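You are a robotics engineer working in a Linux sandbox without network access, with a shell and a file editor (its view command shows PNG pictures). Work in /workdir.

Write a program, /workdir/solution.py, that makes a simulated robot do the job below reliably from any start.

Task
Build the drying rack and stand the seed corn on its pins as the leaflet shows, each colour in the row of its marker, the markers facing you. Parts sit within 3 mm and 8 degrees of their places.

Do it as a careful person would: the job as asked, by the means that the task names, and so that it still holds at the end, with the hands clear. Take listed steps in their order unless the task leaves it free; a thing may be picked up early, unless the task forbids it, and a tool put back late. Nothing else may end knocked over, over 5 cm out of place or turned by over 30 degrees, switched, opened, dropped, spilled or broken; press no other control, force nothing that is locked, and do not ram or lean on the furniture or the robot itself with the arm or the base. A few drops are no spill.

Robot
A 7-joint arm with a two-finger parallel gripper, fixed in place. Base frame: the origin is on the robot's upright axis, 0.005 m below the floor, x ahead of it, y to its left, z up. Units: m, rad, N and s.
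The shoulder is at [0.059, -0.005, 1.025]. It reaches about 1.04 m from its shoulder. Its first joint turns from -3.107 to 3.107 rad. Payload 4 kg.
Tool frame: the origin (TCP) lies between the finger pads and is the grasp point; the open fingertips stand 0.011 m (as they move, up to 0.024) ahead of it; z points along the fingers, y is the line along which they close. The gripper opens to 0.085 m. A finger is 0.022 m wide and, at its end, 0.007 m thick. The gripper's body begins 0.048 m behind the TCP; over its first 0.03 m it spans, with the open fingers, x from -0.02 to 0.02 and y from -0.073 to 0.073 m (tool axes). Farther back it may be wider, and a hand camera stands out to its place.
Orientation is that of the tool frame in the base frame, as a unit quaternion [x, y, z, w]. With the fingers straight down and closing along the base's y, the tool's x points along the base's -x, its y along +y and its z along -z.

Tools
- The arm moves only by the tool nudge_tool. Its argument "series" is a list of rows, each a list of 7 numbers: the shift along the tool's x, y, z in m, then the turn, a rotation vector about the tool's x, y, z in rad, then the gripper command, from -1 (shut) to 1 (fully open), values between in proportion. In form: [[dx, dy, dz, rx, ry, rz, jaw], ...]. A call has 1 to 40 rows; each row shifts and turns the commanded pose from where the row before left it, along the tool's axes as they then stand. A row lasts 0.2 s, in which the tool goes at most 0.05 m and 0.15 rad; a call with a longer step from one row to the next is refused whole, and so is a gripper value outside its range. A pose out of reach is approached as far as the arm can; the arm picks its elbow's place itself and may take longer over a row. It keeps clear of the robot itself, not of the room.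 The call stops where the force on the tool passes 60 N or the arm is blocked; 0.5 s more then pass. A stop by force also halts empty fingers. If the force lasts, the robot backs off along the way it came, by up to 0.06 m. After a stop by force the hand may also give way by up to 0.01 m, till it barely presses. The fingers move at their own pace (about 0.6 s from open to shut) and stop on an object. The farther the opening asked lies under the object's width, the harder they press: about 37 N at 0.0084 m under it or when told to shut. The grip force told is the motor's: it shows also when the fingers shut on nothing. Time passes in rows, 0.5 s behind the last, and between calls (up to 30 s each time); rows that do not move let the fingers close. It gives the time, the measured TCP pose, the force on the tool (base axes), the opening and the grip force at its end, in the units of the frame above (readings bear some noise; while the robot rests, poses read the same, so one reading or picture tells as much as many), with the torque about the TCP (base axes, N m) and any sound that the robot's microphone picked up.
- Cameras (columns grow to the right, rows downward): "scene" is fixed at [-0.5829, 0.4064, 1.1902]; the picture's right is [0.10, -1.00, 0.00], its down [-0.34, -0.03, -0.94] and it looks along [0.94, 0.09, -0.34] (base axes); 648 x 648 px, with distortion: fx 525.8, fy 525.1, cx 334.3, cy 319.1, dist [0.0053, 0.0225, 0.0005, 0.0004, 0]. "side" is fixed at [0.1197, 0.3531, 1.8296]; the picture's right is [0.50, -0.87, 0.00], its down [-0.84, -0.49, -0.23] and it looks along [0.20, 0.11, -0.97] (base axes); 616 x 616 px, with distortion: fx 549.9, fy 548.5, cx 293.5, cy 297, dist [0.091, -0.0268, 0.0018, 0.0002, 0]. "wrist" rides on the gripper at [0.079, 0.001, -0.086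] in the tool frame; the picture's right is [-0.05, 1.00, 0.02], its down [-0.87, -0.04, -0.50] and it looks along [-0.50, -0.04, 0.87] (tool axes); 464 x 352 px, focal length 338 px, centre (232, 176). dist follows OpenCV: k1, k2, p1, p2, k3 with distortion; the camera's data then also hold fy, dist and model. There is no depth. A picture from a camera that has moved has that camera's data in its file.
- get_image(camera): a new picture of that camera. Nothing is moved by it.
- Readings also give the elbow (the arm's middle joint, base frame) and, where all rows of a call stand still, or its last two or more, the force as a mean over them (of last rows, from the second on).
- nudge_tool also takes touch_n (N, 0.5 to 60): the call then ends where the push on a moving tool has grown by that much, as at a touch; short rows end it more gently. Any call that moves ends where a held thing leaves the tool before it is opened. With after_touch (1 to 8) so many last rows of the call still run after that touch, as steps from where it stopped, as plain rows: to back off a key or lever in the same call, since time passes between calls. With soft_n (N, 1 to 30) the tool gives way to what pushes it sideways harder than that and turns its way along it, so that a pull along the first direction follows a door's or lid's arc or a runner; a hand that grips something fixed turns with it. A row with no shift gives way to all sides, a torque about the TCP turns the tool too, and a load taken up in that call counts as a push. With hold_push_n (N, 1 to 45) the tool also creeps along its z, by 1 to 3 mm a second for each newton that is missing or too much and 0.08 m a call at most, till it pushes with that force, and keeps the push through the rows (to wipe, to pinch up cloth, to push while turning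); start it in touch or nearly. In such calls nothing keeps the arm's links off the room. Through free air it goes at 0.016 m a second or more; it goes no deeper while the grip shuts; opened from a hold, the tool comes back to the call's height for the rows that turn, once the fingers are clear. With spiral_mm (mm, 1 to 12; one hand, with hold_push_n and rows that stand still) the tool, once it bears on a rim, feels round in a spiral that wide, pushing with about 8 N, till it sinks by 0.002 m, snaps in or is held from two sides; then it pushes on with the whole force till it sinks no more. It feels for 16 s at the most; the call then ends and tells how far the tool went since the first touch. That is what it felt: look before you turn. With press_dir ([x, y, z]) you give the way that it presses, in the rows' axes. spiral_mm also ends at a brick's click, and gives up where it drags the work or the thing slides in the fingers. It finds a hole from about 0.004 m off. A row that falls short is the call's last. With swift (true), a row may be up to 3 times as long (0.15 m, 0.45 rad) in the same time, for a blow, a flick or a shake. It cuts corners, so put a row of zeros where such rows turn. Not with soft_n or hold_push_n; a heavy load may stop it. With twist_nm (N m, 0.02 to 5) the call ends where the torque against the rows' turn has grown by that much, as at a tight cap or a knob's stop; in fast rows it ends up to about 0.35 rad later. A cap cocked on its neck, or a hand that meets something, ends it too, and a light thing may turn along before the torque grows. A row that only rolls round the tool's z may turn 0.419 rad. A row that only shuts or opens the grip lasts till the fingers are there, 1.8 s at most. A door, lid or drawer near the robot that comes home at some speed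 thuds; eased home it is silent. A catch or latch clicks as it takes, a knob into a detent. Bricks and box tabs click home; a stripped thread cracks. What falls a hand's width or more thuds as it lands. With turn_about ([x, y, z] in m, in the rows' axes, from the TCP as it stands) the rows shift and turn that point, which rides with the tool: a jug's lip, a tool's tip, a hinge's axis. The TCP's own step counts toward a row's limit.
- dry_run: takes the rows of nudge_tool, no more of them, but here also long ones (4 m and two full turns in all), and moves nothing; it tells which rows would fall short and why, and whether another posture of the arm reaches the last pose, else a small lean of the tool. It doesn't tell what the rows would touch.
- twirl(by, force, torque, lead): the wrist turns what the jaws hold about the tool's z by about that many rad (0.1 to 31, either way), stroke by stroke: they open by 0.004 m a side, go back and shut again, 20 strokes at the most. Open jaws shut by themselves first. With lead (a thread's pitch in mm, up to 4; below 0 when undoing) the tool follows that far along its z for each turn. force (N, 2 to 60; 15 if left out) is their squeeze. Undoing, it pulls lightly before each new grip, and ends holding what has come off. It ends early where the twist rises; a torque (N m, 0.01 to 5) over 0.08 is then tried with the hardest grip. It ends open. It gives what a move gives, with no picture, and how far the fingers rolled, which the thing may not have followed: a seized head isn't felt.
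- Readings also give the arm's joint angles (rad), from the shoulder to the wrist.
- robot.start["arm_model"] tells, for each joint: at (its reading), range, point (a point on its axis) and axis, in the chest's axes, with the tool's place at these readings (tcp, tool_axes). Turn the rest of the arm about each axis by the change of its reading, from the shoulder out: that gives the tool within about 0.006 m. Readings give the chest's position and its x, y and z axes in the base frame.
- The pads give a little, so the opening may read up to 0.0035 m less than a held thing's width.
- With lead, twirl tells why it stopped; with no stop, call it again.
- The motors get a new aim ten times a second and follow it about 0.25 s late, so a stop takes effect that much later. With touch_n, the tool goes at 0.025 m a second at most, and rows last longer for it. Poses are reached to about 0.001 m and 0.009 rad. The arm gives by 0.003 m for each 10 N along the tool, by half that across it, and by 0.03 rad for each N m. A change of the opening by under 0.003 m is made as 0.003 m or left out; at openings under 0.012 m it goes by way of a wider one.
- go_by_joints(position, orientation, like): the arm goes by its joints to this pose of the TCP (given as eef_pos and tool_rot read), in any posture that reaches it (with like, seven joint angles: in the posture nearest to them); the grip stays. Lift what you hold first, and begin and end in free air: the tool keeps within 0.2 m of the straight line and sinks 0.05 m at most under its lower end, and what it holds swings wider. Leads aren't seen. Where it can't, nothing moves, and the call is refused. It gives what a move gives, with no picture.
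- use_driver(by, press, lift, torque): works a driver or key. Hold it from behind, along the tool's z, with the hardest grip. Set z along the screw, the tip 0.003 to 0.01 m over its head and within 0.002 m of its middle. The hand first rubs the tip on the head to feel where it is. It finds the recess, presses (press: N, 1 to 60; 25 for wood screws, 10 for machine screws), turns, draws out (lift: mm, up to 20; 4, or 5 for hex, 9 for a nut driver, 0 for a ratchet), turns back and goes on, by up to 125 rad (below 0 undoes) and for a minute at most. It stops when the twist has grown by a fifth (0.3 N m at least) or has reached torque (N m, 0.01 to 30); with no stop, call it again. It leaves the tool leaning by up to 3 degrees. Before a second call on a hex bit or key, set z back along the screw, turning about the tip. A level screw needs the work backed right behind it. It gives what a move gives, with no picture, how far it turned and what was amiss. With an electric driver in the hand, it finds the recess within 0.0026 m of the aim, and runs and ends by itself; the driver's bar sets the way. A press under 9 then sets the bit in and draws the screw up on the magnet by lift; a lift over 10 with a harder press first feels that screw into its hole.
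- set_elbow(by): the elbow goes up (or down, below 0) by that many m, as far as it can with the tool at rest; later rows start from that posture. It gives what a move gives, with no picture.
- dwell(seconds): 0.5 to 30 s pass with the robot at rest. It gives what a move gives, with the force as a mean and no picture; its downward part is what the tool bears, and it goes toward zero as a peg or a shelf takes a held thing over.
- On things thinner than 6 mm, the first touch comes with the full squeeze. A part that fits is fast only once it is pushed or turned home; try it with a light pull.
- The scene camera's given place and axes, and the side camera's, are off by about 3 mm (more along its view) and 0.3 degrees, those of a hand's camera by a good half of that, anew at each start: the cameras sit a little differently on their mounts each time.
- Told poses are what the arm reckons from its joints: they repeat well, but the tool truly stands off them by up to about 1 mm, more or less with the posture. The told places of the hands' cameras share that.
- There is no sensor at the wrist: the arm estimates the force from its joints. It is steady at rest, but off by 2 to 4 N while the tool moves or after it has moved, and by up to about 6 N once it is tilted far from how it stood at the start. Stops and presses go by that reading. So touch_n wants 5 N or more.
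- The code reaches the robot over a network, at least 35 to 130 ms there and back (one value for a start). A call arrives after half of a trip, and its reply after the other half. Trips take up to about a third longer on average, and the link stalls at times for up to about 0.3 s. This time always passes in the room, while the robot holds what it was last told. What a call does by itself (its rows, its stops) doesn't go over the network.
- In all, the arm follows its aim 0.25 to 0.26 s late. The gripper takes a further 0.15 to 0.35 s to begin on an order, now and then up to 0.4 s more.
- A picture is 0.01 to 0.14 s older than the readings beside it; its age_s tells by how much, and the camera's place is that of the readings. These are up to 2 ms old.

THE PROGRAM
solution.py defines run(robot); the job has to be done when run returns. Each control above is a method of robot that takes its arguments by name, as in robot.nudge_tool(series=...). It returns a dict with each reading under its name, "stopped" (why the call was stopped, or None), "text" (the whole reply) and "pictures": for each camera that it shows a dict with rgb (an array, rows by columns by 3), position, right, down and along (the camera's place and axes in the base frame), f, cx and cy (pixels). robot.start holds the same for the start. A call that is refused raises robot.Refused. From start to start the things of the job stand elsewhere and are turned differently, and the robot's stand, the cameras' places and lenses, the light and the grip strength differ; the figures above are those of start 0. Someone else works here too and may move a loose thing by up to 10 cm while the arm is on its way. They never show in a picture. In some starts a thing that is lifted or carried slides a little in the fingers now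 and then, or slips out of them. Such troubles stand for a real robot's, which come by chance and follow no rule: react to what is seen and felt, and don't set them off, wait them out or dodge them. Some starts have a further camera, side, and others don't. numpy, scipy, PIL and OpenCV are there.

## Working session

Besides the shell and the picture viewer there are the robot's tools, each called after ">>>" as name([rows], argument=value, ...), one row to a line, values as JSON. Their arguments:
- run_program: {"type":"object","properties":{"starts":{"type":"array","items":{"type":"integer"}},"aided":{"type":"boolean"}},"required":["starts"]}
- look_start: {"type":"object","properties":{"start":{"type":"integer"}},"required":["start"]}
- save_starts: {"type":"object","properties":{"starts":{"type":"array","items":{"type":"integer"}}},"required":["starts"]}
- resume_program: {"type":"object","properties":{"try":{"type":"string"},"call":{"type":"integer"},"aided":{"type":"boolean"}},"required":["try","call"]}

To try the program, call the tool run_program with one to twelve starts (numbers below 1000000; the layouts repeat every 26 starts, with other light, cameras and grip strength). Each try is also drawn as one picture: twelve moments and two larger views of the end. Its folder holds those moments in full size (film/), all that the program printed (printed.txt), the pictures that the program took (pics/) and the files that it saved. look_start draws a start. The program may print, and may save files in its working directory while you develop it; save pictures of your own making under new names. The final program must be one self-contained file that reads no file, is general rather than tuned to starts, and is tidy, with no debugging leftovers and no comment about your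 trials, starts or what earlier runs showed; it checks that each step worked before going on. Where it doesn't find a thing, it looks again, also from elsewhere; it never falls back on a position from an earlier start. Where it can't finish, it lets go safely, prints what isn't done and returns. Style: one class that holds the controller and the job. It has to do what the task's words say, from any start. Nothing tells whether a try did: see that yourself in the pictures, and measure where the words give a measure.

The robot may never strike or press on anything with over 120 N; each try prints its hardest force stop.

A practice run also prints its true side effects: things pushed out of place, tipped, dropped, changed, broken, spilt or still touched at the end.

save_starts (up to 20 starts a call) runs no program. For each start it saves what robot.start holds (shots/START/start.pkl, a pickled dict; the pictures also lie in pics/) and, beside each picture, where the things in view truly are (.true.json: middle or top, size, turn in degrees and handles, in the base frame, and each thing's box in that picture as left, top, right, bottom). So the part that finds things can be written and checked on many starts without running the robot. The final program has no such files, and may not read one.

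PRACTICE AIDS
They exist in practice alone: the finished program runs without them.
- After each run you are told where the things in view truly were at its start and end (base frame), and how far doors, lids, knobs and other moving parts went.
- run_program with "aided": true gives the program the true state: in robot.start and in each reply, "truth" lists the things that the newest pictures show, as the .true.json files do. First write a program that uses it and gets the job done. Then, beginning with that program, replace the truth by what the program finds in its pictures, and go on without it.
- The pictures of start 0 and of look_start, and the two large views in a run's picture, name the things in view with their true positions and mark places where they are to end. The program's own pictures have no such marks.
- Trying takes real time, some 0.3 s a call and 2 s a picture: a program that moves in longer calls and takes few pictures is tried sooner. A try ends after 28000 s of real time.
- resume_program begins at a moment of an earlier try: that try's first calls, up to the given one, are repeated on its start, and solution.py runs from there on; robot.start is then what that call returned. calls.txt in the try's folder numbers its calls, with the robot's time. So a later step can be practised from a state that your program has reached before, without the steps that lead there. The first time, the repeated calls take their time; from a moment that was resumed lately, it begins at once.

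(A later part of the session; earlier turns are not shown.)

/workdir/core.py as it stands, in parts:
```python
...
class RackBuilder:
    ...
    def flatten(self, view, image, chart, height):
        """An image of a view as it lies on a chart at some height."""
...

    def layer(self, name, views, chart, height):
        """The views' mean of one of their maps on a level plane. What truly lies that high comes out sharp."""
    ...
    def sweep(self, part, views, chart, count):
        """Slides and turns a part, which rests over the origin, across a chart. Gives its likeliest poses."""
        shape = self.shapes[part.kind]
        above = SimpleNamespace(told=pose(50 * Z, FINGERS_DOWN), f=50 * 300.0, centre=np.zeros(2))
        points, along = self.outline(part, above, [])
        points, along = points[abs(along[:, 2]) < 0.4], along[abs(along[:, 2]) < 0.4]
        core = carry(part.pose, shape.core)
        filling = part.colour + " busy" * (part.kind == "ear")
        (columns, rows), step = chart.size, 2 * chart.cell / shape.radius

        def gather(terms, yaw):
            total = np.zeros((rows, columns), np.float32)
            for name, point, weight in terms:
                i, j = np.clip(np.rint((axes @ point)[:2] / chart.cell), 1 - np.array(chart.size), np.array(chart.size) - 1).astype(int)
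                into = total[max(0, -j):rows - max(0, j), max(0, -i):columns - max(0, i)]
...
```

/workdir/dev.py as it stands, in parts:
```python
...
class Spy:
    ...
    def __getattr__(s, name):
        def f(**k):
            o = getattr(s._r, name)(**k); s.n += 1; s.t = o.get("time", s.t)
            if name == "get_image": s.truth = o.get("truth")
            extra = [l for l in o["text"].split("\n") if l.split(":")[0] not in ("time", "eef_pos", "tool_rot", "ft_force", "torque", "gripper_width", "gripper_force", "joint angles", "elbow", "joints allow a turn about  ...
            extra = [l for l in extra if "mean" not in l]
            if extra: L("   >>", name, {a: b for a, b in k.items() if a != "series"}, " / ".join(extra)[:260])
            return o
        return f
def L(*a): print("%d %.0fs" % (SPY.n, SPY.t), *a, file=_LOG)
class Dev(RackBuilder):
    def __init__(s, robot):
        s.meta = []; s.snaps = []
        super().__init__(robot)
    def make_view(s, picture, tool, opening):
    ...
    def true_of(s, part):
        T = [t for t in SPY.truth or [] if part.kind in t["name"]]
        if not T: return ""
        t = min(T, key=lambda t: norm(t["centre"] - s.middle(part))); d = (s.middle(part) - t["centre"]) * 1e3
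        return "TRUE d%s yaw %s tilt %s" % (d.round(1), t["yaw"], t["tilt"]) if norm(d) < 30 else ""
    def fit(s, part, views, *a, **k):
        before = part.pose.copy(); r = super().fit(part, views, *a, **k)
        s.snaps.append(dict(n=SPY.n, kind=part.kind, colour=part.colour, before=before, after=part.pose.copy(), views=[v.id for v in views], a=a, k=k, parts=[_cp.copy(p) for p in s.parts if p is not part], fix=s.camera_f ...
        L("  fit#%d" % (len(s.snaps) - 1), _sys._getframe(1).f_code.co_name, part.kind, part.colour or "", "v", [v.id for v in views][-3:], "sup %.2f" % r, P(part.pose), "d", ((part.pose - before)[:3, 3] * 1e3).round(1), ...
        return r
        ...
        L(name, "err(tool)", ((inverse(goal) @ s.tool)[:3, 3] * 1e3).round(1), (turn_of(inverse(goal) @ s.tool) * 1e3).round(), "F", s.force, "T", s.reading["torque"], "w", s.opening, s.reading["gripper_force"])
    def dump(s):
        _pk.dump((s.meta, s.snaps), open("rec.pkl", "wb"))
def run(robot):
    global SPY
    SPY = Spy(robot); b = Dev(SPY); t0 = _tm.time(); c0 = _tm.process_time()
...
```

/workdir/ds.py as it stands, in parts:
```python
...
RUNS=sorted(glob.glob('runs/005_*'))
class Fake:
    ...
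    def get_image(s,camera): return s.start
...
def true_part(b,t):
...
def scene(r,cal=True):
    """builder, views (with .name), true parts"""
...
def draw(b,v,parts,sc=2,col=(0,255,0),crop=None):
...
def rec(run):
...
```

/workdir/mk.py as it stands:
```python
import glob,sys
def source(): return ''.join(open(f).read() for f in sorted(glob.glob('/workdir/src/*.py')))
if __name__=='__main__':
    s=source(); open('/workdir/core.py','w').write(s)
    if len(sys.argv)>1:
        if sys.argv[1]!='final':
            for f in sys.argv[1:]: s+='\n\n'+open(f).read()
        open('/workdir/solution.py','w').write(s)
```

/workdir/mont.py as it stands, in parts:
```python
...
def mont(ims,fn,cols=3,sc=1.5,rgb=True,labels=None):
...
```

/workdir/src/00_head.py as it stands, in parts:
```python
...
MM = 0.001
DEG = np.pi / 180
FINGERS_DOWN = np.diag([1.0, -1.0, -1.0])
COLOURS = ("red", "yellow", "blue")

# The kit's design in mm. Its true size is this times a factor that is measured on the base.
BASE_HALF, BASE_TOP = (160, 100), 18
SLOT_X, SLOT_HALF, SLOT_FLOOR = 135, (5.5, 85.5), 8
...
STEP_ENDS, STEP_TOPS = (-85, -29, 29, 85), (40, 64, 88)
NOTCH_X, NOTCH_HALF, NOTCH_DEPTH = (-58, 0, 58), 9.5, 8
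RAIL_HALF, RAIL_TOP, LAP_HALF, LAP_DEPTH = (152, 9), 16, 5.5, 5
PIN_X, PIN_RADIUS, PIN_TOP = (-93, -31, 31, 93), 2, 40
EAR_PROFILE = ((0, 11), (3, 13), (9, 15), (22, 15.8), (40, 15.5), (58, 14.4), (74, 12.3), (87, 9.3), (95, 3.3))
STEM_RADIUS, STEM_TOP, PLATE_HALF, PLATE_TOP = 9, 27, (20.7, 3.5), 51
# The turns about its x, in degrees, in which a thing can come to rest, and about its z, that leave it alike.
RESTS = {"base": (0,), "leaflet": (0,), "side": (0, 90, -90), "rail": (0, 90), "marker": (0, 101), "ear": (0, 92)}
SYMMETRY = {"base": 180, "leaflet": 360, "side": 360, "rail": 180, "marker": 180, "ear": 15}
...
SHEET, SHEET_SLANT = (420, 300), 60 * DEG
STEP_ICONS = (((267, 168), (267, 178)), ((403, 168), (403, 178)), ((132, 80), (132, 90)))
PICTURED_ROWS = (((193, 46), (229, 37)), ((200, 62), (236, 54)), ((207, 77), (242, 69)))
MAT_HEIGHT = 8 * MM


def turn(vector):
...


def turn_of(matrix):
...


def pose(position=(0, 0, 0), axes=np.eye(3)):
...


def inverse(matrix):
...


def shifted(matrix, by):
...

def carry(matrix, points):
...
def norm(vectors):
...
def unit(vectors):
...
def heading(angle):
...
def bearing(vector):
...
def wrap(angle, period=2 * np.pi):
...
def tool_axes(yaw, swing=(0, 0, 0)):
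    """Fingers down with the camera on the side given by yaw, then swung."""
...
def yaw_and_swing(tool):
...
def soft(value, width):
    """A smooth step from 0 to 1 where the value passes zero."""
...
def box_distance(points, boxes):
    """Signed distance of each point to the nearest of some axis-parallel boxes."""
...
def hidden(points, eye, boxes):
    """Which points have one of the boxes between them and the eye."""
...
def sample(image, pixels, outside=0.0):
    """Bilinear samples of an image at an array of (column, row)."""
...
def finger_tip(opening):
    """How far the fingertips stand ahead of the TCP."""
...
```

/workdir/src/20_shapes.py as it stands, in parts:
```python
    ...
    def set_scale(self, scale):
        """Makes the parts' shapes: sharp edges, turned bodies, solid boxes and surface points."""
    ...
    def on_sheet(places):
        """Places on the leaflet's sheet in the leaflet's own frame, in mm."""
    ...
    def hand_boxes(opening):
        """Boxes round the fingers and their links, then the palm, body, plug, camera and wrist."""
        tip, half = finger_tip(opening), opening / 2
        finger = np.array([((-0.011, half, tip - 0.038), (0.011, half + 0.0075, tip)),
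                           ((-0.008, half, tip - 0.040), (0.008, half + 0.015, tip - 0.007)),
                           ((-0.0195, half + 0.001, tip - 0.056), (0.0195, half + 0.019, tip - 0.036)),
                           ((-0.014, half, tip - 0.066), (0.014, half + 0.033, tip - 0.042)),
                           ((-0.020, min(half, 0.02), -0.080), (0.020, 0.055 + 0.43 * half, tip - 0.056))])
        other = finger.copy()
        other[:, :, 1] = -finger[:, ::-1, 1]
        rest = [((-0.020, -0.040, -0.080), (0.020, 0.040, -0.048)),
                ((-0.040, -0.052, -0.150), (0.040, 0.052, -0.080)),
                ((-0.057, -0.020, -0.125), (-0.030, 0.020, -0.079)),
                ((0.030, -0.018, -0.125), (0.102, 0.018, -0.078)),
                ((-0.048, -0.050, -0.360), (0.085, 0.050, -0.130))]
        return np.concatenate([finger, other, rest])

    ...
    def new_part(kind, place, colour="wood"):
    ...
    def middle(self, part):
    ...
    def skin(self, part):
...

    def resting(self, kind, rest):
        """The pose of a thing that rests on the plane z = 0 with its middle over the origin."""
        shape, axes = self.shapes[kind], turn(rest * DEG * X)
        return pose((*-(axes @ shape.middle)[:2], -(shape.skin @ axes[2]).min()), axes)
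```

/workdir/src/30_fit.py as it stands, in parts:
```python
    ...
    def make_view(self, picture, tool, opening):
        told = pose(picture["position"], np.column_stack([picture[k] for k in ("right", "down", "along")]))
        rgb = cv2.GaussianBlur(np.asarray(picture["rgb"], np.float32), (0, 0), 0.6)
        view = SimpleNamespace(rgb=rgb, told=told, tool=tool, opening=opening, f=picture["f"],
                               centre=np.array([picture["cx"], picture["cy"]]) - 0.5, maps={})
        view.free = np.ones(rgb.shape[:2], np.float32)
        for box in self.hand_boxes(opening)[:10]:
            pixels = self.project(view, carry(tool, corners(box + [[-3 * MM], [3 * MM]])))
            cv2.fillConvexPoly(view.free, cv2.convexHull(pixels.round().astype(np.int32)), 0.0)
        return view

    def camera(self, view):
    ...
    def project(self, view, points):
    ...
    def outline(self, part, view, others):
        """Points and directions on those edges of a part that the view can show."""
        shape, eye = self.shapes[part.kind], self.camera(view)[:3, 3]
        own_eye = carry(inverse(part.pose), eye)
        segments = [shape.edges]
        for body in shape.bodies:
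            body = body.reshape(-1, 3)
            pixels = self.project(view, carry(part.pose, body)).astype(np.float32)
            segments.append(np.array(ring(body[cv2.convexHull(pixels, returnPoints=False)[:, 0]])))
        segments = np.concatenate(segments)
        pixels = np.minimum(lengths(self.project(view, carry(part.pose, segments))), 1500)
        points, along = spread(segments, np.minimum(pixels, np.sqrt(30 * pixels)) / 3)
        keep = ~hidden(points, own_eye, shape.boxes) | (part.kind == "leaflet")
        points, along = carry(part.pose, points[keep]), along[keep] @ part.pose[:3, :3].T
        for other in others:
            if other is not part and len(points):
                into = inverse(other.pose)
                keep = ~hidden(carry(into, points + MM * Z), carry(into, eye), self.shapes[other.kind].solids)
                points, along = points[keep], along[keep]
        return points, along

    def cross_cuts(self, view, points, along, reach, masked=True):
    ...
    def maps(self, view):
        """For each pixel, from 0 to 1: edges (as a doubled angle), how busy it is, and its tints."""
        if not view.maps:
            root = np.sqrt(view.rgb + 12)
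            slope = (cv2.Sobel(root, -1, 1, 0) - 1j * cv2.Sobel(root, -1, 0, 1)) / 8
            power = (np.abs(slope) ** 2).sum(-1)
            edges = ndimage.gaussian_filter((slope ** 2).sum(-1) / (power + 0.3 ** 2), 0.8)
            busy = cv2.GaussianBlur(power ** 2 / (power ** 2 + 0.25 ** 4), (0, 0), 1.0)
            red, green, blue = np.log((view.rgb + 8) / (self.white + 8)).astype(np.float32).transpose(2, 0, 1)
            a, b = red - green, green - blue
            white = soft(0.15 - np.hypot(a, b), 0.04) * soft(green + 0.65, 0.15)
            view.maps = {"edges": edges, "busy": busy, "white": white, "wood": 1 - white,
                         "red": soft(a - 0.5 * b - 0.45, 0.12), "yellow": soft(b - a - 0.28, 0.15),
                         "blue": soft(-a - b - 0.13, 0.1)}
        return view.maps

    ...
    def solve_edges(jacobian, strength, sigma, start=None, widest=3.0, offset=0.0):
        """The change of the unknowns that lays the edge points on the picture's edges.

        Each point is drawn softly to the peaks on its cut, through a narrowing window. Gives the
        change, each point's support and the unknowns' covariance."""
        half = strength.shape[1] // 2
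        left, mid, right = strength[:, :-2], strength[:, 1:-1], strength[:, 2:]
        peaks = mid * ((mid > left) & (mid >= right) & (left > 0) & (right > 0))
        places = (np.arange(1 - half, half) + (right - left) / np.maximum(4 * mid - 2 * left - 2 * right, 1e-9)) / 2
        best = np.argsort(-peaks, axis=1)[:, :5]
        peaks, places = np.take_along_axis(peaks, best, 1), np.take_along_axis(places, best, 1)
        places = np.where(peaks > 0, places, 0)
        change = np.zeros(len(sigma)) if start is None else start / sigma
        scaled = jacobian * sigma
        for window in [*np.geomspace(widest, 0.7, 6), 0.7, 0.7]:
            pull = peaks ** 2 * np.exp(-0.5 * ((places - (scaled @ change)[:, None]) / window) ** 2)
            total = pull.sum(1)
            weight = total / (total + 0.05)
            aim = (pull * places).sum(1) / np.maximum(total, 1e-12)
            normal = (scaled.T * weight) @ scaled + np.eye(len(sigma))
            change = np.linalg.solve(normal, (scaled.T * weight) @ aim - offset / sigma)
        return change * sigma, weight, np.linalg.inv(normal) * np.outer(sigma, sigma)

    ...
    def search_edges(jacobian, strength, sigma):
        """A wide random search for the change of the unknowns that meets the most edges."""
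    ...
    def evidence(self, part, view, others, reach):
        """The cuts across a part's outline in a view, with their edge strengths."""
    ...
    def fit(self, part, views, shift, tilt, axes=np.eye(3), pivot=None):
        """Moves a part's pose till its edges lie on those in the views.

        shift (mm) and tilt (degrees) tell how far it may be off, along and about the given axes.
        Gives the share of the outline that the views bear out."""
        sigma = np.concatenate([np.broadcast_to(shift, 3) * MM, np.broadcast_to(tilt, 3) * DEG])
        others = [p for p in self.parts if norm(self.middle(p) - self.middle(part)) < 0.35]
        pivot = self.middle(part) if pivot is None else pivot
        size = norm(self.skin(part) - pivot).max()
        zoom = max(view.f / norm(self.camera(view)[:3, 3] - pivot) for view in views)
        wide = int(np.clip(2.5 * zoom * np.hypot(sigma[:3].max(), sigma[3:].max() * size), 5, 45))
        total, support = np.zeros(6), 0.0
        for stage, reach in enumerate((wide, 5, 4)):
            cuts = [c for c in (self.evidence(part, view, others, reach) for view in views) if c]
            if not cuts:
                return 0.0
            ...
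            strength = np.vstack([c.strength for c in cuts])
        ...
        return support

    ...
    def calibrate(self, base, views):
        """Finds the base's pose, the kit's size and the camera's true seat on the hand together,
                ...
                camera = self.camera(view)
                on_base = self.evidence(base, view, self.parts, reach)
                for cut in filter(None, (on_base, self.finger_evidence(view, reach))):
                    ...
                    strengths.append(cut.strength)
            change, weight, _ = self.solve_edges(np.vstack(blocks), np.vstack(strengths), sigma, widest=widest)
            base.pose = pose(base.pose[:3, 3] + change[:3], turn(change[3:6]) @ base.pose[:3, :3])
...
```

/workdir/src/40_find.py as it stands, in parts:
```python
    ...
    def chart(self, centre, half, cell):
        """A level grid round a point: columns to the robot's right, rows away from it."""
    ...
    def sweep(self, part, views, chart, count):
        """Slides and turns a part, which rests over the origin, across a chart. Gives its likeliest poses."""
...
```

```bash
cd /workdir; export OMP_NUM_THREADS=1; cat >> src/20_shapes.py <<'E'
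    def distance(self, part, points):
        """Signed distances of points from a part."""
        shape, own = self.shapes[part.kind], carry(inverse(part.pose), points)
        if part.kind != "ear":
            return box_distance(own, shape.solids)
        heights, radii = np.transpose(EAR_PROFILE) * self.mm
        out = np.stack([norm(own[..., :2]) - np.interp(own[..., 2], heights, radii),
                        abs(own[..., 2] - heights[-1] / 2) - heights[-1] / 2], -1)
        return norm(np.maximum(out, 0)) + np.minimum(out.max(-1), 0)

    def neighbours(self, part, gap):
        reach = self.shapes[part.kind].radius + gap
        return [other for other in self.parts if other is not part
                and norm(self.middle(other) - self.middle(part)) < reach + self.shapes[other.kind].radius]

E
cat >> src/40_find.py <<'E'
    def sight(self, part, view):
        """The share of a part that lies open to a view."""
        points, eye = self.skin(part)[::7], self.camera(view)[:3, 3]
        seen = sample(view.free, self.project(view, points)) > 0.99
        if seen.any():
            seen &= self.in_the_open(points, eye, self.neighbours(part, 0.1))
        return seen.mean()

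    def refit(self, part, views, slack=3.0):
        """Fits a loose part, which may be off by some mm, to the views that show it best.
        Gives how sure it is that the part is there, from 0 to 1."""
        shape = self.shapes[part.kind]
        sights = [self.sight(part, view) for view in views]
        views = [views[i] for i in np.argsort(sights)[::-1][:5] if sights[i] > 0.2]
        if not views:
            return 0.0
        half = np.ptp(shape.skin, axis=0) / 2
        tilt = np.minimum(slack * MM / np.sqrt(half @ half - half ** 2) / DEG, 8)
        if part.pose[2, 2] > 0.98:
            tilt[:2] = np.minimum(tilt[:2], 3 if part.kind == "rail" else 1.5)
        if part.kind == "ear":
            tilt[2] = 1e-3
        return self.fit(part, views, slack, tilt, part.pose[:3, :3]) * np.sqrt(self.filled(part, views))

    def filled(self, part, views):
        """How far the inside of a part's outline has the part's colour."""
        core, shares = carry(part.pose, self.shapes[part.kind].core), [0.5]
        for view in views:
            pixels = self.project(view, core)
            seen = (sample(view.free, pixels) > 0.99) & self.in_the_open(core, view.told[:3, 3], self.neighbours(part, 0.1))
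            shares += list(sample(self.maps(view)[part.colour], pixels)[seen])
        return np.mean(shares)

    def overlaps(self, part):
        return any(self.distance(other, self.skin(part)).min() < -3.5 * MM
                   or self.distance(part, carry(other.pose, self.shapes[other.kind].core)).min() < 2 * MM
                   for other in self.neighbours(part, 0))

    def hunt(self, kind, colour, count, views, chart, rests=None):
        """Searches views for so many more parts of a kind and colour, and adds those that it is sure of."""
        guesses = []
        for rest, ground in product(rests or RESTS[kind], (0, MAT_HEIGHT)):
            model = self.new_part(kind, shifted(self.resting(kind, rest), (self.table + ground) * Z), colour)
            guesses += self.sweep(model, views, chart, 40)
        parts = [self.new_part(kind, place, colour) for _, place in sorted(guesses, key=lambda guess: -guess[0])]
        parts = [part for part in parts if not self.overlaps(part)][:10 + 8 * count]
        scores = [self.refit(part, views) for part in parts]
        found = []
        for index in np.argsort(scores)[::-1]:
            if len(found) < count and scores[index] > SURE and not self.overlaps(parts[index]):
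                parts[index].score = scores[index]
                found.append(parts[index])
                self.parts.append(parts[index])
        return found

E
python3 - <<'E'
def sub(f,a,b):
    s=open(f).read(); assert s.count(a)==1,(f,a,s.count(a)); open(f,'w').write(s.replace(a,b))
open('ed.py','w').write('''import glob
def sub(a,b):
    fs=[f for f in glob.glob('/workdir/src/*.py') if a in open(f).read()]
    assert len(fs)==1,(fs,a[:70]); s=open(fs[0]).read(); assert s.count(a)==1,(s.count(a),a[:70]); open(fs[0],'w').write(s.replace(a,b))
def meth(name,new):
    """replace a whole method/function (new may be '' or hold several)"""
    import re
    for f in glob.glob('/workdir/src/*.py'):
        s=open(f).read(); m=re.search(r'^( *)(@staticmethod\\n *)?def %s\\(.*\\n((\\1 .*)?\\n)*'%name,s,re.M)
        if m:
            new=new.strip('\\n'); open(f,'w').write(s[:m.start()]+(new+('\\n\\n' if m.group(1) else '\\n\\n\\n') if new else '')+s[m.end():]); return
    assert 0,name
''')
f='src/30_fit.py'
sub(f,'''        for other in others:
            if other is not part and len(points):
                into = inverse(other.pose)
                keep = ~hidden(carry(into, points + MM * Z), carry(into, eye), self.shapes[other.kind].solids)
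                points, along = points[keep], along[keep]
        return points, along
''','''        keep = self.in_the_open(points, eye, others)
        return points[keep], along[keep]

    def in_the_open(self, points, eye, parts):
        """Which points none of the parts hides from the eye."""
        seen = np.ones(len(points), bool)
        for part in parts:
            into = inverse(part.pose)
            seen &= ~hidden(carry(into, points + MM * Z), carry(into, eye), self.shapes[part.kind].solids)
        return seen
''')
sub(f,"others = [p for p in self.parts if norm(self.middle(p) - self.middle(part)) < 0.35]","others = self.neighbours(part, 0.08)")
sub(f,"self.evidence(base, view, self.parts, reach)","self.evidence(base, view, self.neighbours(base, 0.05), reach)")
sub('src/00_head.py',"MAT_HEIGHT = 8 * MM\n","MAT_HEIGHT = 8 * MM\nSURE = 0.1\n")
E
python3 mk.py
cat > t.py <<'E'
from ds import *
import time,sys
for r in RUNS[int(sys.argv[1])::2]:
    b,V,P=scene(r); S=V[:13]
    px=np.vstack([v.rgb[v.free>0][::17] for v in S]); m=px.min(1); lo,hi=np.percentile(m,(85,97)); b.white=np.median(px[(m>=lo)&(m<=hi)],0)
    ch=b.chart(P[0].pose[:3,3],(.66,.36),.002); b.table=P[0].pose[2,3]; out=r[-2:]; t0=time.time(); b.parts=[P[0]]
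    lf=b.hunt('leaflet','white',1,V[:15],b.chart(P[0].pose[:3,3]*1.5,(.5,.3),.005)); out+=' leaf %d'%(lf[0].score*100)
    for kind,col,n in [('ear',c,3) for c in COLOURS]+[('side','wood',2),('rail','wood',3)]+[('marker',c,1) for c in COLOURS]:
        F=b.hunt(kind,col,n+1,S,ch,(0,) if col=='wood' else None)
        for p in F[n:]: b.parts=[q for q in b.parts if q is not p]
        tp=[p for p in P if p.kind==kind and p.colour==col]
        def err(p):
            e=min(norm(t.centre-b.middle(p)) for t in tp)*1e3; return '(%.1f)'%e if e<15 else ''
        out+=' |%s%s '%(col[0],kind[0])+' '.join('%d%s%s'%(p.score*100,'' if p.pose[2,2]>.9 else 'L',err(p)) for p in F)
    print(out,'%.0fs'%(time.time()-t0),flush=True)
E
python3 t.py 0 > o0 & python3 t.py 1 > o1; wait; cat o0 o1
```

```text
26 leaf 93 |re 84(1.7) 75 68 31L |ye 85L(2.4) 84L(1.0) 80(1.5) 32L |be 78(1.8) 75(2.7) 72(2.4) 40L |ws 83(1.0) 82(0.7) 56 |wr 86(1.8) 86(2.3) 86(3.1) 45 |rm 86(1.2) 50 |ym 64(1.2) 48 |bm 84(0.8) 49 18s
28 leaf 94 |re 81(2.1) 70(3.2) 63(3.4) 34L |ye 88(2.7) 81(3.1) 79(3.7) 32L |be 87L(1.0) 81 75 47L |ws 85(1.0) 84(1.1) 56 |wr 87(2.4) 86(1.6) 86(2.0) 46 |rm 88(1.1) 58 |ym 79(0.9) 62 |bm 84(1.5) 47 16s
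30 leaf 89 |re 79(1.5) 71(3.1) 69(3.0) 30 |ye 90(1.8) 88(3.5) 87(2.4) 33L |be 83(2.0) 81 78 35 |ws 82(1.8) 79(1.7) 50 |wr 86(2.9) 86(2.8) 86(2.8) 66 |rm 81(2.0) 54 |ym 86(1.6) 54 |bm 84(1.5) 49 24s
32 leaf 92 |re 83(2.0) 83(1.7) 75(3.1) 33L |ye 85(2.6) 84(3.3) 67(2.0) 32L |be 82(1.0) 78 74 23 |ws 74(0.6) 73(0.7) 44 |wr 83(2.4) 82(2.2) 81(2.5) 40 |rm 76(2.0) 36 |ym 65(1.5) 54 |bm 76(2.4) 18L 26s
34 leaf 94 |re 86L(1.9) 80(2.0) 78(2.9) 31 |ye 85L(4.8) 81(3.9) 73(2.8) 35L |be 81 80 80(2.4) 49L |ws 79(0.7) 78(1.8) 47 |wr 85(1.6) 85(1.7) 85(1.3) 54 |rm 85(0.6) 41 |ym 81(1.1) 50 |bm 81(0.5) 51 25s
36 leaf 89 |re 62(1.0) 50(3.0) 37(1.6) 23 |ye 89(0.6) 88(3.4) 87(2.8) 30 |be 75(1.7) 75 74 35L |ws 74(3.2) 73(2.2) 42 |wr 82(2.3) 81(2.1) 77(1.3) 45 |rm 70(1.1) 34 |ym 76(0.7) 47 |bm 81(0.5) 36L 23s
27 leaf 93 |re 77(1.4) 71 67 25 |ye 63(3.9) 54(0.8) 51(0.6) 38L |be 76(1.8) 61(3.0) 60(2.5) 31L |ws 72(1.0) 69(1.4) 39 |wr 81(2.2) 80(1.8) 79(1.5) 51 |rm 68(1.7) 29 |ym 74(0.3) 39 |bm 68(0.4) 34 19s
29 leaf 92 |re 85 80 79(2.5) 29L |ye 82(3.2) 82(2.5) 81(2.2) 34 |be 81(1.9) 79(2.3) 75(2.1) 36L |ws 81(0.5) 78(1.5) 49 |wr 85(1.7) 85(1.8) 85(2.2) 60 |rm 81(1.3) 48 |ym 84(2.1) 50 |bm 83(1.8) 39 18s
31 leaf 93 |re 73(2.5) 72(2.3) 71(3.1) 26 |ye 79(1.5) 77(1.7) 76(1.6) 31L |be 81 80(1.9) 73 43 |ws 79(2.0) 78(2.1) 45 |wr 84(1.5) 84(1.2) 83(0.8) 40 |rm 79(1.2) 55 |ym 78(1.6) 72 |bm 79(0.9) 41 22s
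33 leaf 93 |re 84(0.7) 81 79 40 |ye 88(1.4) 86(0.7) 86(2.8) 27 |be 83(1.5) 76(2.9) 74(2.0) 32 |ws 79(0.3) 79(0.9) 40 |wr 85(1.9) 84(2.1) 84(2.1) 48 |rm 77L(1.1) 40 |ym 86(0.8) 56 |bm 84(0.6) 22 26s
35 leaf 93 |re 75(2.0) 71(2.2) 70(2.4) 31 |ye 91(1.3) 79(3.6) 76(1.8) 31L |be 85L 82(2.9) 57 43 |ws 81(1.0) 79(1.5) 43 |wr 85(1.3) 84(1.3) 84(1.1) 37 |rm 78L(0.6) 53 |ym 85(0.8) 52 |bm 83(1.4) 77 24s
38 leaf 93 |re 80(4.0) 80(3.9) 79(3.9) 26 |ye 75(3.0) 70(3.4) 66(3.2) 35 |be 86(1.5) 79 78 38 |ws 84(1.0) 83(1.1) 54 |wr 86(1.8) 85(2.4) 85(2.4) 46 |rm 83(1.2) 50 |ym 74(1.2) 60 |bm 86(1.7) 59 24s
```

```bash
cd /workdir; export OMP_NUM_THREADS=1; cat >> ds.py <<'E'
def setwhite(b,S):
    px=np.vstack([v.rgb[v.free>0][::17] for v in S]); m=px.min(1); lo,hi=np.percentile(m,(85,97)); b.white=np.median(px[(m>=lo)&(m<=hi)],0)
E
cat > t.py <<'E'
from ds import *
import time,sys
ims=[];lab=[]
for k,kind,col,n in ((5,'marker','yellow',1),(9,'marker','blue',1),(9,'ear','blue',2),(10,'ear','red',2),(1,'ear','yellow',2)):
    b,V,P=scene(RUNS[k]); S=V[:13]; setwhite(b,S)
    ch=b.chart(P[0].pose[:3,3],(.66,.36),.002); b.table=P[0].pose[2,3]; b.parts=[p for p in P if p.kind!=kind and p.tilt==0]
    F=b.hunt(kind,col,n+1,S,ch); p=F[-1]
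    vs=sorted(S,key=lambda v:-b.sight(p,v))
    for v in vs[:2]: ims.append(draw(b,v,[p],3,crop=300)); lab.append('%d %.2f %.2f'%(v.id,p.score,b.sight(p,v)))
    c=tuple(map(float,b.project(vs[0],b.middle(p))))
    for m in (col,'busy'): ims.append(cv2.cvtColor(cv2.resize((cv2.getRectSubPix(b.maps(vs[0])[m],(100,100),c)*255).astype('u1'),None,fx=3,fy=3),cv2.COLOR_GRAY2RGB)); lab.append(m)
    print(b.white, cv2.getRectSubPix(vs[0].rgb,(7,7),c).mean((0,1)))
    b.parts=[p for p in P if p.tilt==0]
    for kk in ('ear','rail','marker','side'):
        E=[]
        for p in b.parts:
            if p.kind==kk: b.refit(p,S); E.append((b.middle(p)-p.centre)*1e3)
        print(kk,np.mean(E,0),np.std(E,0),end=' ')
    print()
mont(ims,'v/a.png',4,1,labels=lab)
E
python3 t.py
```

```text
[231.84 204.61 183.  ] [74.36 99.8  45.55]
ear [ 0.47 -0.38  1.9 ] [0.33 0.27 0.94] rail [-0.08  0.85  0.58] [0.15 0.34 0.47] marker [ 0.4  -0.54  0.46] [0.36 0.53 0.75] side [ 0.2   1.62 -1.13] [0.46 0.   0.31] 
[229.94 218.54 182.92] [ 75.39  78.92 110.19]
ear [-0.23 -0.15  2.12] [0.24 0.29 0.84] rail [0.11 0.02 1.11] [0.23 0.17 0.16] marker [ 0.26 -0.15  0.98] [0.13 0.05 0.44] side [ 0.01  0.26 -1.15] [0.42 0.22 0.33] 
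[229.94 218.54 182.92] [ 93.98  98.06 133.38]
ear [-0.23 -0.15  2.12] [0.24 0.29 0.84] rail [0.11 0.02 1.11] [0.23 0.17 0.16] marker [ 0.26 -0.15  0.98] [0.13 0.05 0.44] side [ 0.01  0.26 -1.15] [0.42 0.22 0.33] 
[243.35 236.61 228.29] [111.46  57.56  44.14]
ear [0.31 0.07 2.19] [0.45 0.29 1.01] rail [0.95 0.07 0.93] [0.25 0.38 1.43] marker [-0.53 -0.24 -0.06] [0.36 0.46 0.25] side [ 0.57  1.12 -2.25] [0.56 0.08 0.65] 
[253.34 235.38 226.36] [195.37 130.88  59.85]
ear [0.3  0.19 1.56] [0.39 0.31 1.58] rail [ 0.84 -0.16  1.65] [0.26 0.27 0.19] marker [ 0.39  0.35 -0.75] [0.61 0.45 0.6 ] side [ 0.26  0.   -1.05] [0.11 0.43 0.21] 
```

View /workdir/v/a.png

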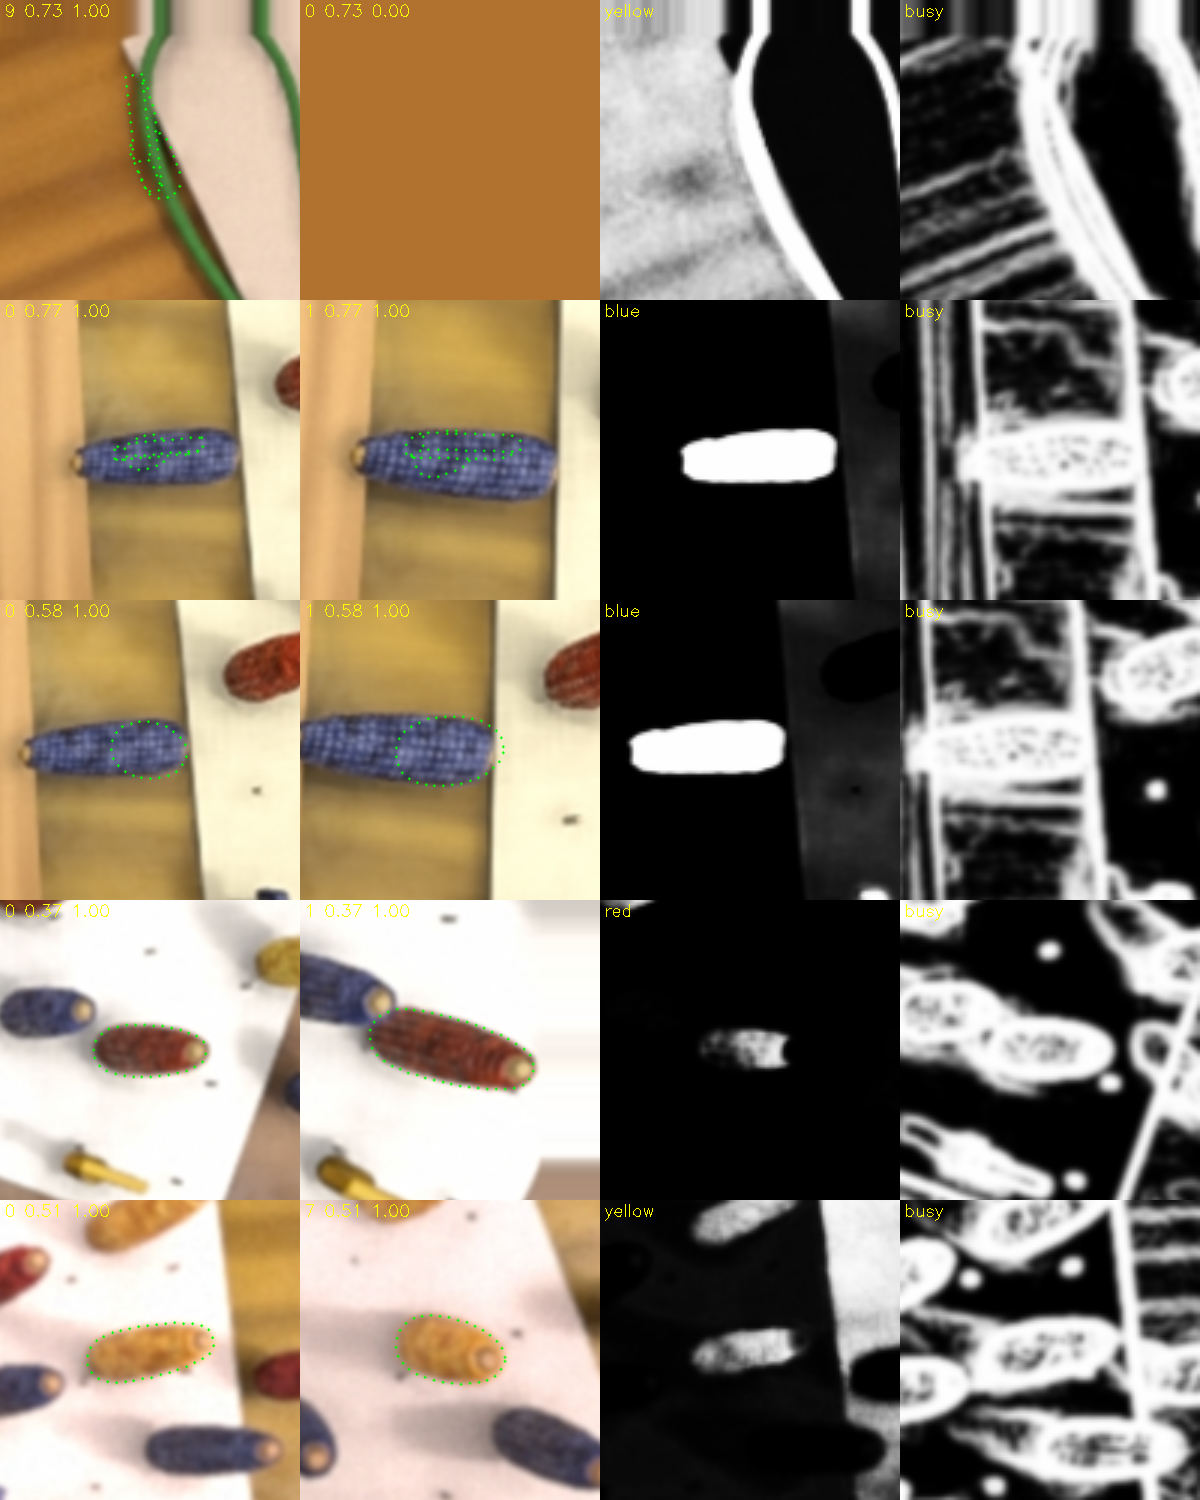

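```bash
cd /workdir; export OMP_NUM_THREADS=1; python3 - <<'E'
from ed import *
sub('''            a, b = red - green, green - blue
            white = soft(0.15 - np.hypot(a, b), 0.04) * soft(green + 0.65, 0.15)
            view.maps = {"edges": edges, "busy": busy, "white": white, "wood": 1 - white,
                         "red": soft(a - 0.5 * b - 0.45, 0.12), "yellow": soft(b - a - 0.28, 0.15),
                         "blue": soft(-a - b - 0.13, 0.1)}
''','''            hue, depth = np.arctan2(green - blue, red - green) / DEG, np.hypot(green - blue, red - green)
            white = soft(0.15 - depth, 0.04) * soft(green + 0.65, 0.15)
            view.maps = {"edges": edges, "busy": busy, "white": white, "wood": 1 - white}
            for colour, (own_hue, leeway, least_depth) in COLOURS.items():
                view.maps[colour] = soft(leeway - abs(wrap(hue - own_hue, 360)), 6) * soft(depth / least_depth - 1, 0.25)
''')
sub('''COLOURS = ("red", "yellow", "blue")
''','''# Hue, its leeway and least depth of the colours, in the plane of log(red / green) and log(green / blue).
COLOURS = {"red": (2, 36, 0.33), "yellow": (72, 26, 0.38), "blue": (-100, 50, 0.15)}
''')
sub('"ear": (0, 92)}','"ear": (0, 82, 94)}')
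meth('overlaps','''
    def overlaps(self, part, leeway=4 * MM):
        return any(self.distance(other, self.skin(part)).min() < -leeway
                   or self.distance(other, self.core(part)).min() < 2 * MM
                   or self.distance(part, self.core(other)).min() < -leeway for other in self.neighbours(part, 0))
''')
sub("if not self.overlaps(part)][:10","if not self.overlaps(part, 12 * MM)][:10")
sub("scores = [self.refit(part, views) for part in parts]","""scores = [self.refit(part, views) * min(1, 0.5 + 0.25 * sum(self.sight(part, view) for view in views))
                  for part in parts]""")
sub('''    def resting(''','''    def core(self, part):
        return carry(part.pose, self.shapes[part.kind].core)

    def resting(''')
sub("core, shares = carry(part.pose, self.shapes[part.kind].core), [0.5]","core, shares = self.core(part), [0.5]")
sub("core = carry(part.pose, shape.core)","core = self.core(part)")
E
python3 mk.py
cat > t.py <<'E'
from ds import *
R=[]
def add(b,views,P):
    b.parts=[p for p in P if p.tilt==0]
    for p in b.parts:
        if p.kind!='ear': continue
        vs=[v for v in views if b.sight(p,v)>.5]
        if not vs: continue
        b.fit(p,vs,(1,1,.01),.01)
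        for v in vs:
            c=b.evidence(p,v,b.neighbours(p,.1),4)
            if not c: continue
            k=c.strength.argmax(1); s=c.strength.max(1); own=carry(inverse(p.pose),c.points)/b.mm
            res=(k-8)/2/norm(c.gain)*1e3; nz=unit(c.gain)[:,2]
            R.extend(np.c_[own[:,2],res,nz][s>.4])
for r in RUNS[::2]:
    b,V,P=scene(r); setwhite(b,V[:13]); add(b,V[:24],P)
for r in ('runs/007_start4','runs/007_start31'):
    b,V,S=rec(r); T=V[1].truth; b.set_scale(T[0]['size'][0]/.32); b.camera_fix=np.eye(4); P=[true_part(b,t) for t in T]; b.calibrate(P[0],[V[i] for i in range(1,7)])
    vs=[V[i] for i in range(7,15)]; setwhite(b,vs); add(b,vs,P)
R=np.array(R)
for z0,z1 in zip([-1,1.5,5,12,18,28,36,46,54,64,70,78,84,89,93],[1.5,5,12,18,28,36,46,54,64,70,78,84,89,93,96]):
    m=(R[:,0]>=z0)&(R[:,0]<z1); print(z0,z1,m.sum(),np.percentile(R[m,1],(25,50,75)),R[m,2].mean().round(2))
E
python3 t.py
```

```text
-1 1.5 302 [-0.47  0.    0.41] -0.66
1.5 5 732 [0.   0.35 0.72] -0.41
5 12 1786 [-0.59  0.    0.61] -0.18
12 18 402 [0.   0.31 0.72] -0.06
18 28 1228 [-0.43  0.    0.4 ] -0.02
28 36 623 [-0.43  0.    0.  ] 0.02
36 46 1146 [-0.43  0.    0.35] 0.04
46 54 644 [-0.42  0.    0.  ] 0.06
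54 64 1223 [-0.54  0.    0.32] 0.1
64 70 481 [-0.33  0.    0.54] 0.13
70 78 1042 [0.   0.53 1.  ] 0.18
78 84 430 [0.   0.5  1.03] 0.22
84 89 967 [0.47 1.02 1.57] 0.36
89 93 115 [1.09 1.47 1.94] 0.6
93 96 74 [-0.52  0.51  1.46] 0.67
```

```bash
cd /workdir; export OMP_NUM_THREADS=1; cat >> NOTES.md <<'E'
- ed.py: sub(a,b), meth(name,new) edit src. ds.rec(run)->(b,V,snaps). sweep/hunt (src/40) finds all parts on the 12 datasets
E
cat > src/10_motion.py <<'E'
class RackBuilder:
    """Controller and job: finds the kit with the hand camera and puts it together.

    A step that goes wrong raises RuntimeError; the job then lets go, looks again and retries it."""

    def __init__(self, robot):
        self.robot = robot
        start, model = robot.start, robot.start["arm_model"]
        joints = np.array(model["point"])
        self.shoulder = np.array(start["chest position"]) + (*joints[0, :2], joints[1, 2])
        self.upper_arm, self.forearm = norm(joints[3] - joints[1]), norm(joints[5] - joints[3])
        self.hand_length = norm(model["tcp"] - joints[5])
        self.parts, self.seats = [], []
        self.base = self.leaflet = self.held = self.hold = self.floor = None
        self.note(start)
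        self.jaw = 1.0
        self.table = self.tool[2, 3] - 0.15
        self.camera_fix, self.white = np.eye(4), np.full(3, 200.0)
        self.set_scale(0.96)
        self.mount = inverse(self.tool) @ self.look().told

    # ------------------------------------------------------------------ the arm

    def note(self, reading):
        self.tool = pose(reading["eef_pos"], Rotation.from_quat(reading["tool_rot"]).as_matrix())
        self.opening = reading["gripper_width"]
        self.joints = np.array(reading["joint angles"], float)
        if self.held:
            self.held.pose = self.tool @ inverse(self.hold)

    def posture(self, tool):
        """The joint angles that reach a tool pose with the elbow up, and the reach to spare."""
        wrist = tool[:3, 3] - self.hand_length * tool[:3, 2] - self.shoulder
        a, b, c = self.upper_arm, self.forearm, norm(wrist)
        elbow = np.arccos(np.clip((c * c - a * a - b * b) / (2 * a * b), -1, 1))
        lift = np.arccos(wrist[2] / c) - np.arctan2(b * np.sin(elbow), a + b * np.cos(elbow))
        hand = turn(-(lift + elbow) * Y) @ turn(-bearing(wrist) * Z) @ tool[:3, :3]
        bend = np.arccos(np.clip(hand[2, 2], -1, 1))
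        twist = bearing(hand[:, 2])
        roll = np.arctan2(hand[0, 1] - hand[1, 0], -hand[0, 0] - hand[1, 1])
        return np.array([-bearing(wrist), lift, 0, elbow, -twist, bend, twist - roll]), a + b - c

    def strain(self, tool):
        """How near a tool pose is to the arm's limits: 0 is easy, 1 and more is out of reach."""
        (_, lift, _, elbow, twist, bend, roll), spare = self.posture(tool)
        return max(0, (0.06 - spare) / 0.045, (-0.1 - lift) / 0.25, (elbow - 2.15) / 0.25, (bend - 1.75) / 0.24,
                   (0.45 - bend) / 0.3, (abs(twist) - 1.4) / 0.6, (max(abs(roll), abs(twist + roll)) - 2.0) / 1.2)

    def eased(self, tool):
        """A tool pose, drawn toward the robot if it is out of reach."""
        for _ in range(25):
            if self.posture(tool)[1] > 0.02:
                break
            tool = shifted(tool, -0.01 * heading(self.azimuth(tool[:3, 3])))
        return tool

    def azimuth(self, point):
        return bearing(point - self.shoulder)

    def line(self, start, goal, step=0.04):
        """Poses along a move, which curves round the shoulder. A large roll goes the way that
        the last joint has room for."""
        (yaw0, swing0), (yaw1, swing1) = yaw_and_swing(start), yaw_and_swing(goal)
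        roll = wrap(yaw1 - yaw0)
        if abs(roll) > 20 * DEG or norm((goal - start)[:2, 3]) > 0.1:
            first, last = self.posture(start)[0], self.posture(goal)[0]
            wound = self.joints[4] + self.joints[6]
            wound += wrap(first[4] + first[6] - wound)
            wanted = last[4] + last[6] - wound - wrap(last[0] - first[0])
            roll = wanted + wrap(roll - wanted)
        arc = wrap(self.azimuth(goal[:3, 3]) - self.azimuth(start[:3, 3]))
        arm0, arm1 = start[:3, 3] - self.shoulder, turn(-arc * Z) @ (goal[:3, 3] - self.shoulder)
        length = norm(arm1 - arm0) + abs(arc) * max(norm(arm0), norm(arm1))
        count = int(np.ceil(max(1, length / step, (norm(swing1 - swing0) + abs(roll)) / 0.13)))
        return [pose(self.shoulder + turn(t * arc * Z) @ (arm0 + t * (arm1 - arm0)),
                     tool_axes(yaw0 + t * roll, swing0 + t * (swing1 - swing0)))
                for t in np.arange(1, count + 1) / count]

    def follow(self, poses, **options):
        """Moves through poses. False if the move was stopped or fell short."""
        steps = [inverse(a) @ b for a, b in zip([self.tool] + poses, poses)]
        rows = [[float(v) for v in (*step[:3, 3], *turn_of(step), self.jaw)] for step in steps]
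        for first in range(0, len(rows), 40):
            reading = self.robot.nudge_tool(series=rows[first:first + 40], **options)
            self.note(reading)
            if reading["stopped"] or "out of reach" in reading["text"]:
                return False
        return True

    def move(self, goal, step=0.04, **options):
        return self.follow(self.line(self.tool, goal, step), **options)

    def rise(self, by, step=0.02):
        return self.move(shifted(self.tool, by * Z), step)

    def grip(self, opening):
        jaw = float(np.clip(opening / 0.0425 - 1, -1, 1))
        if jaw != self.jaw:
            self.jaw = jaw
            self.follow([self.tool] * 2)

    def route(self, goal):
        """Poses up, across at the lowest height that is clear of everything, and down to a goal."""
        for level in max(self.tool[2, 3], goal[2, 3]) + np.arange(0, 0.3, 0.03):
            up, over = (self.eased(shifted(end, (level - end[2, 3]) * Z)) for end in (self.tool, goal))
            across = self.line(up, over)
            if all(self.clearance(tool, self.opening, self.held, self.hold) > 0.02 for tool in across):
                break
        return self.line(self.tool, up) + [up] + across + [over] + self.line(over, goal, 0.03)

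    def travel(self, goal):
        if not self.follow(self.route(goal)):
            self.check_hold()
            self.unwind()
            if not self.follow(self.route(goal)):
                self.check_hold()
                raise RuntimeError("the arm did not get to its goal")
        self.check_hold()

    def unwind(self):
        """Takes the hand high up and brings the arm back to its usual posture, elbow up."""
        level = max(self.tool[2, 3], self.table + 0.36)
        self.move(self.eased(shifted(self.tool, (level - self.tool[2, 3]) * Z)))
        azimuth = self.azimuth(self.tool[:3, 3])
        home = pose((*(self.shoulder + 0.5 * heading(azimuth))[:2], level), tool_axes(azimuth))
        try:
            self.note(self.robot.go_by_joints(position=home[:3, 3].tolist(), like=self.posture(home)[0].tolist(),
                                              orientation=Rotation.from_matrix(home[:3, :3]).as_quat().tolist()))
        except self.robot.Refused:
            self.move(home)

    def check_hold(self):
        if self.held and self.opening < 0.6 * self.held.width:
            part, self.held, self.hold = self.held, None, None
            raise RuntimeError(f"the {self.name(part)} slipped out of the fingers")

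    def look(self):
        picture = self.robot.get_image(camera="wrist")["pictures"]["wrist"]
        return self.make_view(picture, self.tool, self.opening)

    def viewpoint(self, target, distance, yaw, slant=0.0):
        """The tool pose from which the camera looks at a target, slanted from straight down toward yaw."""
        along, right = np.sin(slant) * heading(yaw) - np.cos(slant) * Z, heading(yaw - np.pi / 2)
        camera = pose(target - distance * along, np.column_stack([right, np.cross(along, right), along]))
        tool = camera @ inverse(self.mount)
        return pose(tool[:3, 3], turn(turn_of(tool)))

    def look_at(self, target, distance, slant=0.0, aside=0.0):
        """A view of a target with the fingers out of the way, as near the wanted slant as the arm likes."""
        if abs(self.joints[2]) > 0.9 or abs(self.joints[4] - self.posture(self.tool)[0][4]) > 1.5:
            self.unwind()
        yaw = self.azimuth(target)
        target = target + aside * heading(yaw + np.pi / 2)
        choices = {change: self.viewpoint(target, distance, yaw, slant + change) for change in np.arange(-0.6, 0.7, 0.15)}
        change = min(choices, key=lambda c: abs(c) + self.strain(choices[c]) + (self.clearance(choices[c], 0.085) < 0.02))
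        self.travel(choices[change])
        self.grip(0.085)
        view = self.look()
        if self.floor:
            self.note_bare_ground(view)
        return view

E
python3 - <<'E'
from ed import *
sub("((0, 11), (3, 13), (9, 15), (22, 15.8), (40, 15.5), (58, 14.4), (74, 12.3), (87, 9.3), (95, 3.3))","((0, 11), (3, 13.4), (9, 15), (20, 15.8), (40, 15.3), (58, 14.3), (74, 12.8), (88, 10.2), (95, 3.8))")
sub("SURE = 0.1\n","SURE = 0.5\n")
sub('''           ((-0.008, half, tip - 0.040), (0.008, half + 0.015, tip - 0.007)),
''','''           ((-0.008, half, tip - 0.014), (0.008, half + 0.011, tip - 0.006)),
                           ((-0.008, half, tip - 0.040), (0.008, half + 0.015, tip - 0.014)),
''')
sub("self.hand_boxes(opening)[:10]","self.hand_boxes(opening)[:-5]")
meth('new_part','''
    @staticmethod
    def new_part(kind, place, colour="wood"):
        return SimpleNamespace(kind=kind, colour=colour, pose=place, seat=None)

    @staticmethod
    def name(thing):
        return f"{thing.colour} {thing.kind}" if thing.colour in COLOURS else thing.kind
''')
meth('corners','''
def corners(boxes):
    """The corners of boxes, each given by its lowest and its highest corner."""
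    return boxes[..., list(product((0, 1), repeat=3)), [0, 1, 2]].reshape(-1, 3)
''')
meth('fit','''
    def fit(self, group, views, shift, tilt, axes=np.eye(3), pivot=None):
        """Moves a group of parts as one till their edges lie on those in the views.

        shift (mm) and tilt (degrees) tell how far it may be off, along and about the given axes.
        Gives the share of the outline that the views bear out."""
        sigma = np.concatenate([np.broadcast_to(shift, 3) * MM, np.broadcast_to(tilt, 3) * DEG])
        pivot = self.middle(group[0]) if pivot is None else pivot
        levers = norm(np.cross((self.skin(group[0]) - pivot)[:, None], axes.T)).max(0)
        zoom = max(view.f / norm(self.camera(view)[:3, 3] - pivot) for view in views)
        wide = int(np.clip(2.5 * zoom * np.hypot(sigma[:3].max(), (sigma[3:] * levers).max()), 5, 45))
        others = [self.neighbours(part, 0.08) for part in group]
        total, support = np.zeros(6), 0.0
        for stage, reach in enumerate((wide, 5, 4)):
            cuts = [self.evidence(part, view, near, reach) for part, near in zip(group, others) for view in views]
            cuts = [cut for cut in cuts if cut]
            if not cuts:
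                return 0.0
            jacobian = np.vstack([np.hstack([c.gain @ axes, np.cross(c.points - pivot, c.gain) @ axes]) for c in cuts])
            strength = np.vstack([c.strength for c in cuts])
            start = self.search_edges(jacobian, strength, sigma) if stage == 0 else None
            change, weight = self.solve_edges(jacobian, strength, sigma, start, 1.5, total)
            total, support = total + change, weight.mean()
            move = pose(pivot + axes @ change[:3], turn(axes @ change[3:])) @ pose(-pivot)
            for part in group:
                part.pose = move @ part.pose
            pivot = carry(move, pivot)
        return support
''')
sub("return change * sigma, weight, np.linalg.inv(normal) * np.outer(sigma, sigma)","return change * sigma, weight")
sub("change, each point's support and the unknowns' covariance.","change and each point's support.")
sub("change, weight, _ = self.solve_edges(np.vstack(blocks)","change, weight = self.solve_edges(np.vstack(blocks)")
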